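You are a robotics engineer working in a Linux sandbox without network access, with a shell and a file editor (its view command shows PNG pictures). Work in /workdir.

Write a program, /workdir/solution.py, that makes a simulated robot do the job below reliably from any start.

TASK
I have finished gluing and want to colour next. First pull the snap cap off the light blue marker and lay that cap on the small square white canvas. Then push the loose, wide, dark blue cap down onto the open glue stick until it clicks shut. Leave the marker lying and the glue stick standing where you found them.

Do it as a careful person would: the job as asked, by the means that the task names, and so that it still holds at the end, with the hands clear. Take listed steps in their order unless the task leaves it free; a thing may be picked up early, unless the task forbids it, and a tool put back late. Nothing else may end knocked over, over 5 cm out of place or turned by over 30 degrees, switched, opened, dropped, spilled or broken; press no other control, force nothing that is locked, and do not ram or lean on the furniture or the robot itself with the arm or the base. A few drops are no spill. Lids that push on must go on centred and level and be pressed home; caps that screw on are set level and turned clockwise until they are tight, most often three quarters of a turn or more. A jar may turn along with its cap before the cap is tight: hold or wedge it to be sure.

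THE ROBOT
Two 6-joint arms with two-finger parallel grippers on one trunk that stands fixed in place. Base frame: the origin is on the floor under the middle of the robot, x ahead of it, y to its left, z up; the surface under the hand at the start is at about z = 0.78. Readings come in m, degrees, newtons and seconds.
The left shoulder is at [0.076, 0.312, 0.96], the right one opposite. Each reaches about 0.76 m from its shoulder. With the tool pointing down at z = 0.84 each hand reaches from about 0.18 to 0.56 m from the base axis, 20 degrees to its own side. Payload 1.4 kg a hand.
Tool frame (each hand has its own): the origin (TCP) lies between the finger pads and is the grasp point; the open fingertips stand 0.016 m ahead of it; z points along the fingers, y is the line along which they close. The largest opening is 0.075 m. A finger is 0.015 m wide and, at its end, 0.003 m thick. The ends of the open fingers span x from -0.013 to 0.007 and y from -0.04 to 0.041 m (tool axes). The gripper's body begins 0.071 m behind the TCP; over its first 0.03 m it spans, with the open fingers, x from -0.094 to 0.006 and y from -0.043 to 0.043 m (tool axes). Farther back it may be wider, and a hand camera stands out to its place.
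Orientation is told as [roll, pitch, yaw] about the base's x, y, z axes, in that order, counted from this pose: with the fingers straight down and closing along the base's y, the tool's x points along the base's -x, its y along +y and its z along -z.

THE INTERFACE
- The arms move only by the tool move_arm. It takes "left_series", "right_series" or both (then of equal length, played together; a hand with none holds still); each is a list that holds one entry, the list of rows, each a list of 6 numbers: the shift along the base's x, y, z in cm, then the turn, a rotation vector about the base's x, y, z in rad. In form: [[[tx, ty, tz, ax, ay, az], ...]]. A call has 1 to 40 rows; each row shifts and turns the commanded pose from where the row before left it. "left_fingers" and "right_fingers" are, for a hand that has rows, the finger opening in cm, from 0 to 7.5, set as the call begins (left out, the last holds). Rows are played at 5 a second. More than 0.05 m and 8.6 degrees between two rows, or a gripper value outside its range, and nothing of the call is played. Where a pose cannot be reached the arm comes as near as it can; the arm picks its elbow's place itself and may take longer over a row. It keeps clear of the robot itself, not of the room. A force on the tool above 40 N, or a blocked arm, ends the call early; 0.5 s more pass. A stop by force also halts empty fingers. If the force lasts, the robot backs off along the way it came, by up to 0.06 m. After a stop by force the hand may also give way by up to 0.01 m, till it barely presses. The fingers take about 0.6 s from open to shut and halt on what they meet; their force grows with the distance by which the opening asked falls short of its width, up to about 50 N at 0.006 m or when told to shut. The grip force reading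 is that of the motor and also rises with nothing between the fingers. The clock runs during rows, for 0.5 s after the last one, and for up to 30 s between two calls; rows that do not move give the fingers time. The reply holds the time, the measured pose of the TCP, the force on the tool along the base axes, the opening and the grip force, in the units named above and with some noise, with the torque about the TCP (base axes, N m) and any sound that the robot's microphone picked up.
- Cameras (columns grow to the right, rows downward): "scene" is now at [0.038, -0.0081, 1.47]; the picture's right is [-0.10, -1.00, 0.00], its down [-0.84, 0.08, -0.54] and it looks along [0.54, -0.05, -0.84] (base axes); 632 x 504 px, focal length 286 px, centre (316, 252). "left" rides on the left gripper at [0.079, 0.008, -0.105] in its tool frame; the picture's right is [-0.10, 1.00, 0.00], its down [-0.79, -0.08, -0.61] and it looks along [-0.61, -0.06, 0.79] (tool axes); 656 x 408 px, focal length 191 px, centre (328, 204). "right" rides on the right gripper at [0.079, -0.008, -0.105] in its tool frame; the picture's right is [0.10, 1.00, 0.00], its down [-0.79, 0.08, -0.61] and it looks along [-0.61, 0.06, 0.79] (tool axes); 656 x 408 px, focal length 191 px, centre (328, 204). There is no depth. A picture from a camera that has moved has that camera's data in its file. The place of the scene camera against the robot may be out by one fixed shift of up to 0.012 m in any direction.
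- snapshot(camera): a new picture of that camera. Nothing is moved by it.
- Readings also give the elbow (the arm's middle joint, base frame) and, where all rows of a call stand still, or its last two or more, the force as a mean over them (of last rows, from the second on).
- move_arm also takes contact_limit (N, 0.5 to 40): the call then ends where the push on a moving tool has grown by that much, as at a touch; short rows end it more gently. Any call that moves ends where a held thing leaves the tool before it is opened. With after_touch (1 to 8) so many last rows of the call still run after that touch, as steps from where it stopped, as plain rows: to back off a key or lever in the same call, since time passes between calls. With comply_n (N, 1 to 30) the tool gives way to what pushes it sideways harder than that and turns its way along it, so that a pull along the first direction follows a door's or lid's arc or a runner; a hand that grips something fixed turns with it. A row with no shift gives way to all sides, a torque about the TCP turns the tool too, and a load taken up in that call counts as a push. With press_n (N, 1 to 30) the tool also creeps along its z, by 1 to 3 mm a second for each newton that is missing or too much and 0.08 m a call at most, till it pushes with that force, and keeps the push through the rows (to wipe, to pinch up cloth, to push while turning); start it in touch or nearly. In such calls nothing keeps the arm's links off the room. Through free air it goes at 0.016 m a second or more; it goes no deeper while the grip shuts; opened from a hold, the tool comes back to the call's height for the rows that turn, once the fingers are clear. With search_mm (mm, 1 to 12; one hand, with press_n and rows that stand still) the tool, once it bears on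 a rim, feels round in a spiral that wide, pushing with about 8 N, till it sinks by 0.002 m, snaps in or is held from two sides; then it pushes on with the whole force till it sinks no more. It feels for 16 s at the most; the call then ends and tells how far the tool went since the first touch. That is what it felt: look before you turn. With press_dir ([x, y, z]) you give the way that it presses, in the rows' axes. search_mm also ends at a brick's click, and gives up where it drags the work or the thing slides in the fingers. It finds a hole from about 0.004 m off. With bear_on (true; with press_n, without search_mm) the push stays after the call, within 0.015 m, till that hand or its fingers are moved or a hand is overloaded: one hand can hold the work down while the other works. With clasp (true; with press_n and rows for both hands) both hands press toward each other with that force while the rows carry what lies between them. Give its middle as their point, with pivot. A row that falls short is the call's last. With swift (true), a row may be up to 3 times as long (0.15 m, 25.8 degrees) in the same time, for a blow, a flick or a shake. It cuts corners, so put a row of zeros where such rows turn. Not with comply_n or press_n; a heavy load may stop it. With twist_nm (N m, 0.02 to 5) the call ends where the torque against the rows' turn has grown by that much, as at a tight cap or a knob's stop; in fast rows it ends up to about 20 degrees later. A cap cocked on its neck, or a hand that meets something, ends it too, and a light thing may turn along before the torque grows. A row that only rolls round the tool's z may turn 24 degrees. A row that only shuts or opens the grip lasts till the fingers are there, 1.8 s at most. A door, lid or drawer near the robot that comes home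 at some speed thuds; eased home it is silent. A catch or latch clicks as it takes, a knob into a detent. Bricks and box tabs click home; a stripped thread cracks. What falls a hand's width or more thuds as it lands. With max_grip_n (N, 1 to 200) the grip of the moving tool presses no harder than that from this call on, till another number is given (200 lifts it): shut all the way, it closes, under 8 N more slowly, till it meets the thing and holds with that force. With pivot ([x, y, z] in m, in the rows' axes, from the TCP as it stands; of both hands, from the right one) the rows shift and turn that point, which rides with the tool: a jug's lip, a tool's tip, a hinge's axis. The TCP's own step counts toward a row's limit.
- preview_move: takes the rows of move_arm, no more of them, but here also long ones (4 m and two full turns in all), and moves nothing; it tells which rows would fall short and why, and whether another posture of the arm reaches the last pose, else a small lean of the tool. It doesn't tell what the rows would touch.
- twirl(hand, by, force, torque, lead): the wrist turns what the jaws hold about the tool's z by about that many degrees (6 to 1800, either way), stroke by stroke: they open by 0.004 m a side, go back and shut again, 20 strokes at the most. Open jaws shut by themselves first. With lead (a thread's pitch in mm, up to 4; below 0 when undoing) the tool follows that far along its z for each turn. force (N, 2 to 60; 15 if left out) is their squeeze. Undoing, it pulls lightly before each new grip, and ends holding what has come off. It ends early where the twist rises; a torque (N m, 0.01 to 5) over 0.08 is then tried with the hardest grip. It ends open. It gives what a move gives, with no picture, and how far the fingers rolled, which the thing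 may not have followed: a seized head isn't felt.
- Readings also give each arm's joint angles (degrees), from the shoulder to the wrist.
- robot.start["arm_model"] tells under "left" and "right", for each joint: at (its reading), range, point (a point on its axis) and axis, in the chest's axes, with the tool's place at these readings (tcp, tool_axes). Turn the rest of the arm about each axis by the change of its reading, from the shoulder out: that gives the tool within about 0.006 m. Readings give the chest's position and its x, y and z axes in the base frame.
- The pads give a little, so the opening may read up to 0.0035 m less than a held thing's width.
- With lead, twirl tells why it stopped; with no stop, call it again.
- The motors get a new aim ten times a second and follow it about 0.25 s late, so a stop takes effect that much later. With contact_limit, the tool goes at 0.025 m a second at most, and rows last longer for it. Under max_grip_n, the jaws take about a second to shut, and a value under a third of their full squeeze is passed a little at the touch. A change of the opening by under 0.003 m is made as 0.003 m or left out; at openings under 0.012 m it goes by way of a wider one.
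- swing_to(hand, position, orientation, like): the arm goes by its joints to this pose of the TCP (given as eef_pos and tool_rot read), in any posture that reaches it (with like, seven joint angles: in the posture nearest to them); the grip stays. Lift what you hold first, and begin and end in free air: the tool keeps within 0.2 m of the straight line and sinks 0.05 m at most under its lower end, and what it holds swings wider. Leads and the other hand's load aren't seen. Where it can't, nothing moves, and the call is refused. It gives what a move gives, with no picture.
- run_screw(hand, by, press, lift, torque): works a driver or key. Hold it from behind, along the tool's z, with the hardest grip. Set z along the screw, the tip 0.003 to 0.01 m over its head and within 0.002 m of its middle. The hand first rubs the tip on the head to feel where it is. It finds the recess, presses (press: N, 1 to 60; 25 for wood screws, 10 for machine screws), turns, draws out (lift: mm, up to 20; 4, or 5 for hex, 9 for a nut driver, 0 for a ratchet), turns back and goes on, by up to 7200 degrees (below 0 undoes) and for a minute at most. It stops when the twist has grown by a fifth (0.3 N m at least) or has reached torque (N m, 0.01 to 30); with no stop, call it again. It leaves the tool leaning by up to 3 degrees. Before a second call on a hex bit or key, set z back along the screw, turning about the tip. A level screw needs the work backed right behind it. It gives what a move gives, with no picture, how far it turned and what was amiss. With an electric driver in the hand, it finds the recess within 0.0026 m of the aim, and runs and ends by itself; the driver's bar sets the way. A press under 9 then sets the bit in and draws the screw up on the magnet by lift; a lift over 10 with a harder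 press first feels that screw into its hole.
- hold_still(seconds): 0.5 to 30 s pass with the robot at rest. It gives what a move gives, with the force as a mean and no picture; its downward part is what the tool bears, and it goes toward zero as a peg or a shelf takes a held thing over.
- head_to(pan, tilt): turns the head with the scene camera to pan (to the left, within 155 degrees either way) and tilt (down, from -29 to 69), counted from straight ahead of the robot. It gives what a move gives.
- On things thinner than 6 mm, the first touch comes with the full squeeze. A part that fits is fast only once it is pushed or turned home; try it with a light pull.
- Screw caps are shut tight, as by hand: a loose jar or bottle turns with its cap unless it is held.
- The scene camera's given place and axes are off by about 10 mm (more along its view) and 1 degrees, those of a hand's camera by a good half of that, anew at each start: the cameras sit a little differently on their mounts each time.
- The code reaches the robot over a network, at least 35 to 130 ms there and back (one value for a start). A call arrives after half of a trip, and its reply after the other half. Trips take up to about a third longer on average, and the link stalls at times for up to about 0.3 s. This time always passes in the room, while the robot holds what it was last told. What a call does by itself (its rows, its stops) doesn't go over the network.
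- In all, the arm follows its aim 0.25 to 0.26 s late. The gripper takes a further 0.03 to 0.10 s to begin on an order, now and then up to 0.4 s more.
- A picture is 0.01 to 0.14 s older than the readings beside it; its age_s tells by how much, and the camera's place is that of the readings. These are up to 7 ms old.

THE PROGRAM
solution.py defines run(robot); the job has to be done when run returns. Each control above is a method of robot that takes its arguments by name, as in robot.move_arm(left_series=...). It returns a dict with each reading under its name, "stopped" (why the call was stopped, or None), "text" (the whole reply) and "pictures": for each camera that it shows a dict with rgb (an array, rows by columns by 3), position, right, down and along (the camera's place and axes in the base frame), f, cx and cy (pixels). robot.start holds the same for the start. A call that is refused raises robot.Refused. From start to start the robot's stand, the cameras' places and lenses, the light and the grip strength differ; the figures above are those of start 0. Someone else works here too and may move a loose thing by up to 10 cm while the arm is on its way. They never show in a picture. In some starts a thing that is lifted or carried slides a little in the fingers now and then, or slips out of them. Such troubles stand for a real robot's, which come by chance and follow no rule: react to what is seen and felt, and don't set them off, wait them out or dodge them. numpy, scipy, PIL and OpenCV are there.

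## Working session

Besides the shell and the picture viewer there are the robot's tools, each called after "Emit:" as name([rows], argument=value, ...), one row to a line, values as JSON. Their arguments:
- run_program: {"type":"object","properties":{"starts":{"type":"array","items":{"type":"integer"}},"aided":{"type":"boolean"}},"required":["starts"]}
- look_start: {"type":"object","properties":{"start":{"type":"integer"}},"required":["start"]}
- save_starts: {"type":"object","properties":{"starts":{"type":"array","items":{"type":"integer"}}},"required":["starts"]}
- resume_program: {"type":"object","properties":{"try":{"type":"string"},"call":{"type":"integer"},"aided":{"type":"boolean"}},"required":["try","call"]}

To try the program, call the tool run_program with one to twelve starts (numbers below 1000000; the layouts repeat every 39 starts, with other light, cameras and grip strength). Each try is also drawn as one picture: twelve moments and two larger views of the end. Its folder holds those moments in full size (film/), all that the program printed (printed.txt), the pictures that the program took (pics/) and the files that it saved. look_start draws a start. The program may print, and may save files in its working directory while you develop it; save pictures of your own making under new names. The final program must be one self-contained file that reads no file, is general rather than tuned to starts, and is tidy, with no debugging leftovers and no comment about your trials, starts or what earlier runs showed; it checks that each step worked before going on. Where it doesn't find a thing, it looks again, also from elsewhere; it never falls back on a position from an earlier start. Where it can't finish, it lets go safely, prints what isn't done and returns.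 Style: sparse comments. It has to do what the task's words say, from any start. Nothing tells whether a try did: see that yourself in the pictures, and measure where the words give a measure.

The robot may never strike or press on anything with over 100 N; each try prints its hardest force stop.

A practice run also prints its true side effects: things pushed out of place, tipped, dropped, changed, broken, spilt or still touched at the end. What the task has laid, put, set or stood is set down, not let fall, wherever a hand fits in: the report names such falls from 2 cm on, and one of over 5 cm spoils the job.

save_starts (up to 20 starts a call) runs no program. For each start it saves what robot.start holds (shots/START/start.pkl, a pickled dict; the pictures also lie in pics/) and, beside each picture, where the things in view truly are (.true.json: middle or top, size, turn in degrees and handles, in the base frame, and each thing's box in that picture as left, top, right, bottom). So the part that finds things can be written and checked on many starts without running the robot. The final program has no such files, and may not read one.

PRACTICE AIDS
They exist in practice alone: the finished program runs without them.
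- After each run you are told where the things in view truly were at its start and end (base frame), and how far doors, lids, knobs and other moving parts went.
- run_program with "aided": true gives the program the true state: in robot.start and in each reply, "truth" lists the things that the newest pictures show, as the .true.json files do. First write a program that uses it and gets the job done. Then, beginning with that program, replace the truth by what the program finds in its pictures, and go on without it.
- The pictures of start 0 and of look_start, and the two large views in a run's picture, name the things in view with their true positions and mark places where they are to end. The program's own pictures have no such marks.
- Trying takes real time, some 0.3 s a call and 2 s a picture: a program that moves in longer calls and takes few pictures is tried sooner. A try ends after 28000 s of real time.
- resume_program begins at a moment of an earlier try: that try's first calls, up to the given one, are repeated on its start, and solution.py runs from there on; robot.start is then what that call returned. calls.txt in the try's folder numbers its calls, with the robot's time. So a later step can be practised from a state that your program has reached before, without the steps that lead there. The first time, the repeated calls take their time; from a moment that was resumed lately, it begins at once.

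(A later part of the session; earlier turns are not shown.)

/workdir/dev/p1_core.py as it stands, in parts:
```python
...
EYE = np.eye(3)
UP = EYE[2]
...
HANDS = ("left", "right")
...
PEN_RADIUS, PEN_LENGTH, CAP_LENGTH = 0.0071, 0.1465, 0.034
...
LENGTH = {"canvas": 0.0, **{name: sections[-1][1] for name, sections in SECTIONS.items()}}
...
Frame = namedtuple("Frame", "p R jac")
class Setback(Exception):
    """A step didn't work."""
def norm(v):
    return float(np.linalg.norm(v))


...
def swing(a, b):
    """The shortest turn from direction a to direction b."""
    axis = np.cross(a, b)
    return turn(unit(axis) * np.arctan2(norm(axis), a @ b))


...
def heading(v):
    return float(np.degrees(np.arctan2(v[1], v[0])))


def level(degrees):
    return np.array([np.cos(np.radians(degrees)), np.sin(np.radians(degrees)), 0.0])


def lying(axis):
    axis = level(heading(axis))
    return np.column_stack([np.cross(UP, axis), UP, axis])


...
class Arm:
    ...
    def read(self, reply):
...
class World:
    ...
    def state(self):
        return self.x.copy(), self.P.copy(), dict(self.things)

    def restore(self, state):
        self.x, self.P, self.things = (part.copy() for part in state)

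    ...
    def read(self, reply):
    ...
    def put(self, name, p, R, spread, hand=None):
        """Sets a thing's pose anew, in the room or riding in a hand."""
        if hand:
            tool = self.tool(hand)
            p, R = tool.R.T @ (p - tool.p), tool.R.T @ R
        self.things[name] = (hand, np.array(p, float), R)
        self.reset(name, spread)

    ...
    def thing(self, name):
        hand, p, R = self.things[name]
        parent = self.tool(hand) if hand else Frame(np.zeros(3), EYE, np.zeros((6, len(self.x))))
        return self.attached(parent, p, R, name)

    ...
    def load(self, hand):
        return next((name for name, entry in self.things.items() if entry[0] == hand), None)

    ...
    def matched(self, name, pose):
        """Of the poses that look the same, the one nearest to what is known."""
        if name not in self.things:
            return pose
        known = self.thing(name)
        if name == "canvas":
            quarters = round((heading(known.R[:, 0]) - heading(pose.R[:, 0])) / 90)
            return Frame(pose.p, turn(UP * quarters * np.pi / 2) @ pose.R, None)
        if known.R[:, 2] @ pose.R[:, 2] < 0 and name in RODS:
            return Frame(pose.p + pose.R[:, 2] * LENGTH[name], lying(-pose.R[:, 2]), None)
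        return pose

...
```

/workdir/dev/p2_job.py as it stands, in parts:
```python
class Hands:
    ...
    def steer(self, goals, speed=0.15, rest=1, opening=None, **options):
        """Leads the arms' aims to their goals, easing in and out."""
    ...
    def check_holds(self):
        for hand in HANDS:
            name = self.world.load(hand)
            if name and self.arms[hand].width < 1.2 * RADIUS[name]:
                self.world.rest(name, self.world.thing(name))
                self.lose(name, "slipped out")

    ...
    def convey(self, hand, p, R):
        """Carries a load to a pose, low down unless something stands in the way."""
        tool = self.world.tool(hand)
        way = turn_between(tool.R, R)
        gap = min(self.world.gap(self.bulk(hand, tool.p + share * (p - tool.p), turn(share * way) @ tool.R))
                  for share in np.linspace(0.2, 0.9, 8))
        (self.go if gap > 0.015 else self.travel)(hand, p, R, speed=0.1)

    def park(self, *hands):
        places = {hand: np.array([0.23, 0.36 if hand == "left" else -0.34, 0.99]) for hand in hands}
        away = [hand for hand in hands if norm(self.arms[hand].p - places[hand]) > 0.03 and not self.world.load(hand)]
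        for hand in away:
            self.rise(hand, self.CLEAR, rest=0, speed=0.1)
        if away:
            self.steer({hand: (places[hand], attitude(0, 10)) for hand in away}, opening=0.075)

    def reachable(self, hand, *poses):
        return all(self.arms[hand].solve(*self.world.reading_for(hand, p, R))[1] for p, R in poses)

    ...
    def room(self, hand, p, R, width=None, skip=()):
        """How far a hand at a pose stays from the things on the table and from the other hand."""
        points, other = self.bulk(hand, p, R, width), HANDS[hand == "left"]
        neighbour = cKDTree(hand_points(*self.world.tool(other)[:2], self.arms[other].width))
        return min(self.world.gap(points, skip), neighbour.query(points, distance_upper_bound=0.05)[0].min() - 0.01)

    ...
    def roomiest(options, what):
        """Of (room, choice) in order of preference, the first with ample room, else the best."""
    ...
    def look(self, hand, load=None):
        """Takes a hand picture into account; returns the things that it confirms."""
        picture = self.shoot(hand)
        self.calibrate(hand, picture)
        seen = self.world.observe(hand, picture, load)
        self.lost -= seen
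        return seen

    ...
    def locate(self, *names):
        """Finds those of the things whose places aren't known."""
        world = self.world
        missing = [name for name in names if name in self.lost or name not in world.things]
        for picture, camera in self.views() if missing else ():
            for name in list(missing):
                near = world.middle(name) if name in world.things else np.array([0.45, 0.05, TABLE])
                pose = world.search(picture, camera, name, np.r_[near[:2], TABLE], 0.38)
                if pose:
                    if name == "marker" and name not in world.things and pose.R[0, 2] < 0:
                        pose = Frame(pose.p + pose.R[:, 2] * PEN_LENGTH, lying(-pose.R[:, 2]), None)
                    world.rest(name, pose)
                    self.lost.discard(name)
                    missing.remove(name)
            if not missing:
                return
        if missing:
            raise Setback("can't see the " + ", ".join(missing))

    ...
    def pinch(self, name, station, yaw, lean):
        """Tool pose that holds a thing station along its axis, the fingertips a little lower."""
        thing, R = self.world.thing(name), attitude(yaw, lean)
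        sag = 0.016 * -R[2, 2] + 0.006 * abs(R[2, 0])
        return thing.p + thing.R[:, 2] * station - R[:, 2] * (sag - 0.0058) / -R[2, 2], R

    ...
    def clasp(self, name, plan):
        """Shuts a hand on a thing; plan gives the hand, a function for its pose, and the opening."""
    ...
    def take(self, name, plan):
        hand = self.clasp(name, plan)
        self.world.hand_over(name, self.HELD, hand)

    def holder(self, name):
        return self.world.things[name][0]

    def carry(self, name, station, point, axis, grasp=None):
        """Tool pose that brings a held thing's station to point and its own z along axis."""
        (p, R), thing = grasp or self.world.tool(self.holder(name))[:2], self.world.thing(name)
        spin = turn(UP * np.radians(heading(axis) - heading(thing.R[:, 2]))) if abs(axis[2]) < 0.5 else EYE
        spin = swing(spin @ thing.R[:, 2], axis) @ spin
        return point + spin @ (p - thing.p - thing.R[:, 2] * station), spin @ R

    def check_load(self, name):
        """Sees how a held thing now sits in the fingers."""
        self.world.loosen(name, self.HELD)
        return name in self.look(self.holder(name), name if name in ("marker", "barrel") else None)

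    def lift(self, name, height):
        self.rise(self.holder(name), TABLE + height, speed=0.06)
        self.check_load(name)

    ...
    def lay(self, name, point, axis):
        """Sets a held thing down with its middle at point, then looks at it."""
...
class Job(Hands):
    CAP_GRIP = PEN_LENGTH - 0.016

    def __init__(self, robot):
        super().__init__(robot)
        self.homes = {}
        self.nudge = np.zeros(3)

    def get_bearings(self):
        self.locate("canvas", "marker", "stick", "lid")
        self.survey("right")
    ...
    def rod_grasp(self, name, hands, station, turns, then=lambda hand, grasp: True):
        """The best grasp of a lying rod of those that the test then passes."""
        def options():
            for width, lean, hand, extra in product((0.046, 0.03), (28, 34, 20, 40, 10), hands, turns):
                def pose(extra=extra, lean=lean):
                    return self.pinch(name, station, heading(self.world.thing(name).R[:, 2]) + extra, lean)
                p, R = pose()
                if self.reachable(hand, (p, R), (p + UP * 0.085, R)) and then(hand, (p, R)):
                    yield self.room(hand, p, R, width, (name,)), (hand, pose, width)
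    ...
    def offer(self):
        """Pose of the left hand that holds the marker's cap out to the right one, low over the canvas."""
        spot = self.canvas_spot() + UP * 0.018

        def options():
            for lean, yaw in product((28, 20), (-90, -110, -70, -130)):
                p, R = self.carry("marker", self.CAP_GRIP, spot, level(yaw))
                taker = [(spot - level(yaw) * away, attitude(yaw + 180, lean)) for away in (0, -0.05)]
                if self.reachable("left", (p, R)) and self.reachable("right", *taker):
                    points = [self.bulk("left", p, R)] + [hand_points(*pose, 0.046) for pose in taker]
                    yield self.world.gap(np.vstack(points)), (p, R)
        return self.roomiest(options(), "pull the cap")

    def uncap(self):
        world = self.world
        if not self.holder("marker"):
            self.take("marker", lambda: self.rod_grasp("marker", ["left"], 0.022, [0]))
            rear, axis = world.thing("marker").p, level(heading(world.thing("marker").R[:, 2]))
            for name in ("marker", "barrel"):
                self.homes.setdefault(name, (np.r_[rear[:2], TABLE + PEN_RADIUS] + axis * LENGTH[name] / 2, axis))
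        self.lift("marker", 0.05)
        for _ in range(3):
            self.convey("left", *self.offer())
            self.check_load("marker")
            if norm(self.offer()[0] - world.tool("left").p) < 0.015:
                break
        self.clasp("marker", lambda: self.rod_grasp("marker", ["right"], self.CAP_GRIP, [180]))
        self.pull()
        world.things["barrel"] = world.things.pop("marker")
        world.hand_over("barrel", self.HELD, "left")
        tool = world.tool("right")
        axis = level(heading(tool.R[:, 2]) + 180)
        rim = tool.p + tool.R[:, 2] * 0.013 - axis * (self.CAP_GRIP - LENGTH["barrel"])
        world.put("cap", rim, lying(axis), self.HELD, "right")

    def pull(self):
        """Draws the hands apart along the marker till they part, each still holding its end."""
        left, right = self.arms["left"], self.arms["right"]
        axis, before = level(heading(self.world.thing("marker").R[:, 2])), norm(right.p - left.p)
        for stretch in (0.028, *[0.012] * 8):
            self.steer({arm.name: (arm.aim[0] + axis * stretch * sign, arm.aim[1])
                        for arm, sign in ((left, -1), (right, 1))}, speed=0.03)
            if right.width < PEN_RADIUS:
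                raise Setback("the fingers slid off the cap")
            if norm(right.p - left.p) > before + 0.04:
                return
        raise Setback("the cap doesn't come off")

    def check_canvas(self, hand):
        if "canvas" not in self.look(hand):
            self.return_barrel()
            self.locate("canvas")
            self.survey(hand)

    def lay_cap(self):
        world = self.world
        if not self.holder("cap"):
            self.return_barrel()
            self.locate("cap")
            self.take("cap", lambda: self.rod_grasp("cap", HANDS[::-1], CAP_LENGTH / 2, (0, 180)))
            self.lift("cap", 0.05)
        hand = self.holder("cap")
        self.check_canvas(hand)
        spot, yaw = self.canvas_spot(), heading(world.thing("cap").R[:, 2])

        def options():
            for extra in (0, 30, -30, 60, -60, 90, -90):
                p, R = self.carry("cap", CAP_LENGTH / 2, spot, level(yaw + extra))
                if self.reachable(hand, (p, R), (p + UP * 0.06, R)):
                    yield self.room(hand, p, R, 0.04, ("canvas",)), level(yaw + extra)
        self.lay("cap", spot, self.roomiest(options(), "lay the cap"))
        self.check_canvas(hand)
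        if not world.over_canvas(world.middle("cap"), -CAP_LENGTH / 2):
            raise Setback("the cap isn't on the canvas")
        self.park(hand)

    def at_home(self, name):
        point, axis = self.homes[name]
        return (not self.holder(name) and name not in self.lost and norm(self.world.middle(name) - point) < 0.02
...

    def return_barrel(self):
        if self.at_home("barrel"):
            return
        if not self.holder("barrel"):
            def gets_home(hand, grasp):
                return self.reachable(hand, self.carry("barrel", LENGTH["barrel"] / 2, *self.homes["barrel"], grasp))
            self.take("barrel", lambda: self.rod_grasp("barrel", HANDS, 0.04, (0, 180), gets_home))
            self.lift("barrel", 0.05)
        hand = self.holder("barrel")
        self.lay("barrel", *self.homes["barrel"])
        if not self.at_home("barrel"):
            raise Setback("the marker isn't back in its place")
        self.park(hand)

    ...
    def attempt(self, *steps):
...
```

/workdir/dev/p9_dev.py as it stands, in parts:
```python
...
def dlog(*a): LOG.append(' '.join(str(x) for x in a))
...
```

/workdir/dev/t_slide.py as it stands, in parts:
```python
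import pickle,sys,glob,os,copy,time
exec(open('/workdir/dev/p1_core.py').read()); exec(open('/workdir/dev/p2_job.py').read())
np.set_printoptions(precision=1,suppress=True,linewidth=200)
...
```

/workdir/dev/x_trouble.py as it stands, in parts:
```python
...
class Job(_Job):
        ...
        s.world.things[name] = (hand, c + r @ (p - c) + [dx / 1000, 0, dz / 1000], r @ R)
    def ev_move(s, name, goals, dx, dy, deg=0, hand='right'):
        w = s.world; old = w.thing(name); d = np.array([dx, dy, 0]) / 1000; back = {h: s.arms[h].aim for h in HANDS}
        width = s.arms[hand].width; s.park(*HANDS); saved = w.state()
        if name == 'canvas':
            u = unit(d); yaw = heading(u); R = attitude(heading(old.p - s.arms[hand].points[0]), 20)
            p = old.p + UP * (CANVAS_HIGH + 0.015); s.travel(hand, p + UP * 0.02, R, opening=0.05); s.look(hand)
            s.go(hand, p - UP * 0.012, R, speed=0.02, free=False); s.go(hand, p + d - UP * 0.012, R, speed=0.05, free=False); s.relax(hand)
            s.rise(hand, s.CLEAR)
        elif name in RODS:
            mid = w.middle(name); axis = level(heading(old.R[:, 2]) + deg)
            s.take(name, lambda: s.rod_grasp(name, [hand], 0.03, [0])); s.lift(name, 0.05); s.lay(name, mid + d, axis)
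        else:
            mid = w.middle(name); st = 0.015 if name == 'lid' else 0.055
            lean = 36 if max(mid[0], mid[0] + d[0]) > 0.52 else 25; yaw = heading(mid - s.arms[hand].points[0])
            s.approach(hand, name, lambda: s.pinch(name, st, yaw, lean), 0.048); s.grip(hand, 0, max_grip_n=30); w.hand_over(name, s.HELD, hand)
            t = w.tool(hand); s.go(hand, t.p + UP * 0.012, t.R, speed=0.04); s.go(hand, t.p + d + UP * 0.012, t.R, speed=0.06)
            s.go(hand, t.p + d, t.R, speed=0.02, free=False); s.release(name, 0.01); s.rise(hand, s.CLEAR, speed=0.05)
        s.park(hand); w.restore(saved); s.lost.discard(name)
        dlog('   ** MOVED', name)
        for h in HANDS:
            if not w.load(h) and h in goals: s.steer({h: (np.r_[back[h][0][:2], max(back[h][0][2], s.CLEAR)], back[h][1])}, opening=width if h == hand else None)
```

View /workdir/view/a.png

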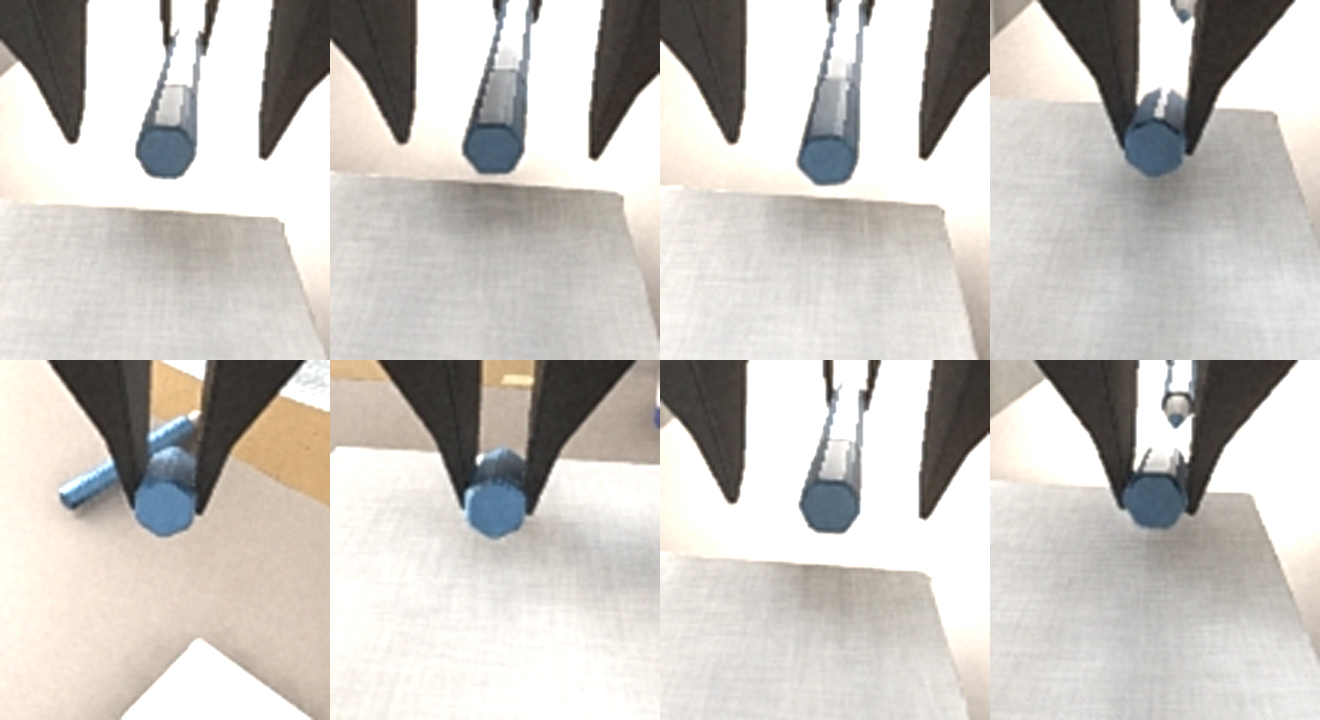

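```bash
cd /workdir; cp dev/p1_core.py dev/p1_core.v4.py; cp dev/p2_job.py dev/p2_job.v4.py; python3 - <<'E'
def edit(p,pairs):
    s=open(p).read()
    for a,b in pairs:
        if isinstance(a,tuple):
            i=s.index(a[0]); j=s.index(a[1],i); s=s[:i]+b+s[j:]; continue
        assert s.count(a)==1,(s.count(a),a)
        s=s.replace(a,b)
    open(p,'w').write(s)
edit('dev/p2_job.py',[
('''        sag = 0.016 * -R[2, 2] + 0.006 * abs(R[2, 0])
        return thing.p + thing.R[:, 2] * station - R[:, 2] * (sag - 0.0058) / -R[2, 2], R''',
'''        sag, bite = 0.016 * -R[2, 2] + 0.006 * abs(R[2, 0]), 0.0093 if self.holder(name) else 0.0058
        return thing.p + thing.R[:, 2] * station - R[:, 2] * (sag - bite) / -R[2, 2], R'''),
('''                    if name == "marker" and name not in world.things and pose.R[0, 2] < 0:
                        pose = Frame(pose.p + pose.R[:, 2] * PEN_LENGTH, lying(-pose.R[:, 2]), None)
''',''),
('''    CAP_GRIP = PEN_LENGTH - 0.016
''','''    NEAR_GRIP, FAR_GRIP = 0.022, PEN_LENGTH - 0.016
'''),
('''        def options():
            for width, lean, hand, extra in product((0.046, 0.03), (28, 34, 20, 40, 10), hands, turns):
''','''        def options():
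            free = [hand for hand in hands if not self.world.load(hand)]
            for width, lean, hand, extra in product((0.046, 0.03), (28, 34, 20, 40, 10), free, turns):
'''),
('''holds the marker's cap out''','''holds the marker's far end out'''),
('''self.carry("marker", self.CAP_GRIP, spot''','''self.carry("marker", self.FAR_GRIP, spot'''),
(("    def uncap(self):","    def check_canvas"),'''    def uncap(self):
        world = self.world
        if "marker" not in world.things:
            return
        if not self.holder("marker"):
            self.take("marker", lambda: self.rod_grasp("marker", ["left"], self.NEAR_GRIP, [0]))
            self.homes.setdefault("marker", (world.middle("marker"), level(heading(world.thing("marker").R[:, 2]))))
        self.lift("marker", 0.05)
        for _ in range(3):
            self.convey("left", *self.offer())
            self.check_load("marker")
            if norm(self.offer()[0] - world.tool("left").p) < 0.015:
                break
        self.clasp("marker", lambda: self.rod_grasp("marker", ["right"], self.FAR_GRIP, [180]))
        self.pull()
        self.tell_ends()

    def pull(self):
        """Draws the hands apart along the marker till it parts."""
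        left, right = self.arms["left"], self.arms["right"]
        axis, before = level(heading(self.world.thing("marker").R[:, 2])), norm(right.p - left.p)
        self.heard = ""
        for stretch in (0.028, *[0.012] * 8):
            goals = {arm.name: (arm.aim[0] + axis * stretch * sign, arm.aim[1]) for arm, sign in ((left, -1), (right, 1))}
            holding = self.attempt(lambda: self.steer(goals, speed=0.03)) and right.width > PEN_RADIUS
            if "pop" in self.heard or holding and norm(right.p - left.p) > before + 0.04:
                return
            if not holding:
                raise Setback("the fingers slid off the marker")
        raise Setback("the cap doesn't come off")

    def tell_ends(self):
        """Sees which hand has come away with the barrel and which with the cap."""
        world = self.world
        marker, tool = world.thing("marker"), world.tool("right")
        inward = level(heading(tool.R[:, 2]))
        ends = {"left": (marker.p, marker.R[:, 2]),
                "right": (tool.p + tool.R[:, 2] * 0.009 - inward * (PEN_LENGTH - self.FAR_GRIP), inward)}
        del world.things["marker"]
        for hand, other in (HANDS, HANDS[::-1], HANDS):
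            (rear, along), (crown, down) = ends[hand], ends[other]
            world.put("barrel", rear, swing(UP, along), self.HELD, hand)
            world.put("cap", crown + down * CAP_LENGTH, swing(UP, -down), self.HELD, other)
            if "barrel" in self.look("left", "barrel" if hand == "left" else None):
                break
        middle, axis = self.homes["marker"]
        axis = axis if hand == "left" else -axis
        self.homes["barrel"] = middle - axis * CAP_LENGTH / 2, axis
        self.check_holds()

'''),
('''        hand = self.holder("cap")
        self.check_canvas(hand)
''','''        hand = self.holder("cap")
        self.pass_barrel()
        self.check_canvas(hand)
'''),
('''        self.lay("cap", spot, self.roomiest''','''        # The fingertips reach a little below the cap.
        self.lay("cap", spot + UP * 0.0025, self.roomiest'''),
(("    def return_barrel(self):","        hand = self.holder(\"barrel\")\n        self.lay("),'''    def gets_home(self, hand, grasp=None):
        return self.reachable(hand, self.carry("barrel", LENGTH["barrel"] / 2, *self.homes["barrel"], grasp))

    def pass_barrel(self):
        """Lays the barrel down for the left hand if the right one has it and can't reach its place."""
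        if self.holder("barrel") != "right" or self.gets_home("right"):
            return
        yaw = heading(self.world.thing("barrel").R[:, 2])
        shifts = sorted(product(np.linspace(-0.12, 0, 5), np.linspace(-0.18, 0, 7), [0]), key=norm)

        def options():
            for shift, extra in product(shifts, (0, -30, -60)):
                place = self.homes["barrel"][0] + shift, level(yaw + extra)
                p, R = self.carry("barrel", LENGTH["barrel"] / 2, *place)
                if self.reachable("right", (p, R), (p + UP * 0.06, R)):
                    yield self.room("right", p, R, 0.03), place
        self.lay("barrel", *self.roomiest(options(), "lay the marker down"))
        self.park("right")

    def return_barrel(self):
        self.pass_barrel()
        if self.at_home("barrel"):
            return
        if not self.holder("barrel"):
            self.take("barrel", lambda: self.rod_grasp("barrel", HANDS, 0.04, (0, 180), self.gets_home))
            self.lift("barrel", 0.05)
'''),
('''    def check_canvas(self, hand):
        if "canvas" not in self.look(hand):
            self.return_barrel()
''','''    def check_canvas(self, hand):
        """Looks for the canvas from higher up if it isn't where it was."""
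        if "canvas" not in self.look(hand):
            if self.holder("barrel"):
                self.return_barrel()
'''),
])
edit('dev/p1_core.py',[
('''        """Of the poses that look the same, the one nearest to what is known."""
        if name not in self.things:
            return pose
        known = self.thing(name)
''','''        """Of the poses that look the same, the one nearest to what is known, else to pointing ahead."""
        known = self.thing(name).R if name in self.things else lying(EYE[0])
'''),
('heading(known.R[:, 0])','heading(known[:, 0])'),('known.R[:, 2] @','known[:, 2] @')])
edit('dev/x_trouble.py',[("    def ev_move(",'''    def ev_flip(s, name, goals):
        w = s.world; saved = w.state(); mid = w.middle(name)
        for extra, yaw in ((0, 80), (180, 180)):
            s.take(name, lambda: s.rod_grasp(name, ['left'], 0.073, [extra])); s.lift(name, 0.05); s.lay(name, mid, level(yaw))
        s.park('left'); w.restore(saved); dlog('   ** MOVED', name)
    def ev_move(''')])
E
grep -n "known" dev/p1_core.py; grep -n "lying(\|LYING" dev/p1_core.py dev/p2_job.py
```

```text
594:        """Of the poses that look the same, the one nearest to what is known, else to pointing ahead."""
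595:        known = self.thing(name).R if name in self.things else lying(EYE[0])
597:            quarters = round((heading(known[:, 0]) - heading(pose.R[:, 0])) / 90)
599:        if known[:, 2] @ pose.R[:, 2] < 0 and name in RODS:
dev/p1_core.py:97:def lying(axis):
dev/p1_core.py:266:                pose = Frame(middle - axis * high / 2, lying(axis), None)
dev/p1_core.py:405:    LYING = np.array([0.03, 2e-4, 0.03, 0.002, 0.15, 1e-3])
dev/p1_core.py:460:        R, spread = (lying(pose.R[:, 2]), self.LYING) if rod else (pose.R, self.STANDING)
dev/p1_core.py:595:        known = self.thing(name).R if name in self.things else lying(EYE[0])
dev/p1_core.py:600:            return Frame(pose.p + pose.R[:, 2] * LENGTH[name], lying(-pose.R[:, 2]), None)
```

```bash
cd /workdir; ls dev; cat dev/mk.sh; cat dev/tr.sh; wc dev/p1_core.py dev/p2_job.py
```

```text
an.py
an2.py
bot0.py
crop.py
draw.py
exp1.py
exp2.py
final_v3.py
gt.pkl
gt.py
lib0.py
mk.sh
mont.py
ov.py
p1_core.py
p1_core.v1.py
p1_core.v2.py
p1_core.v3.py
p1_core.v4.py
p2_job.py
p2_job.v1.py
p2_job.v2.py
p2_job.v3.py
p2_job.v4.py
p9_dev.py
sum.py
t_drift.py
t_dump.py
t_est.py
t_fric.py
t_pen.py
t_pull.py
t_reach.py
t_shape.py
t_slide.py
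t_stiff.py
t_tap.py
tips.py
tr.sh
truepose.py
vis0.py
x_all.py
x_fine.py
x_glue.py
x_plan.py
x_starts.py
x_trouble.py
#!/bin/bash
cd /workdir/dev
if [ "$1" = final ]; then cat p1_core.py p2_job.py > ../solution.py; else cat p1_core.py p2_job.py $1 p9_dev.py > ../solution.py; fi
python3 -m py_compile ../solution.py; rm -rf ../__pycache__
#!/bin/bash
# usage: tr.sh 'PLAN dict'
cd /workdir/dev; echo "PLAN = $1" > x_plan.py; cat x_starts.py x_plan.py x_trouble.py > x_all.py; bash mk.sh x_all.py
  718  4603 37217 dev/p1_core.py
  646  3212 30316 dev/p2_job.py
 1364  7815 67533 total
```

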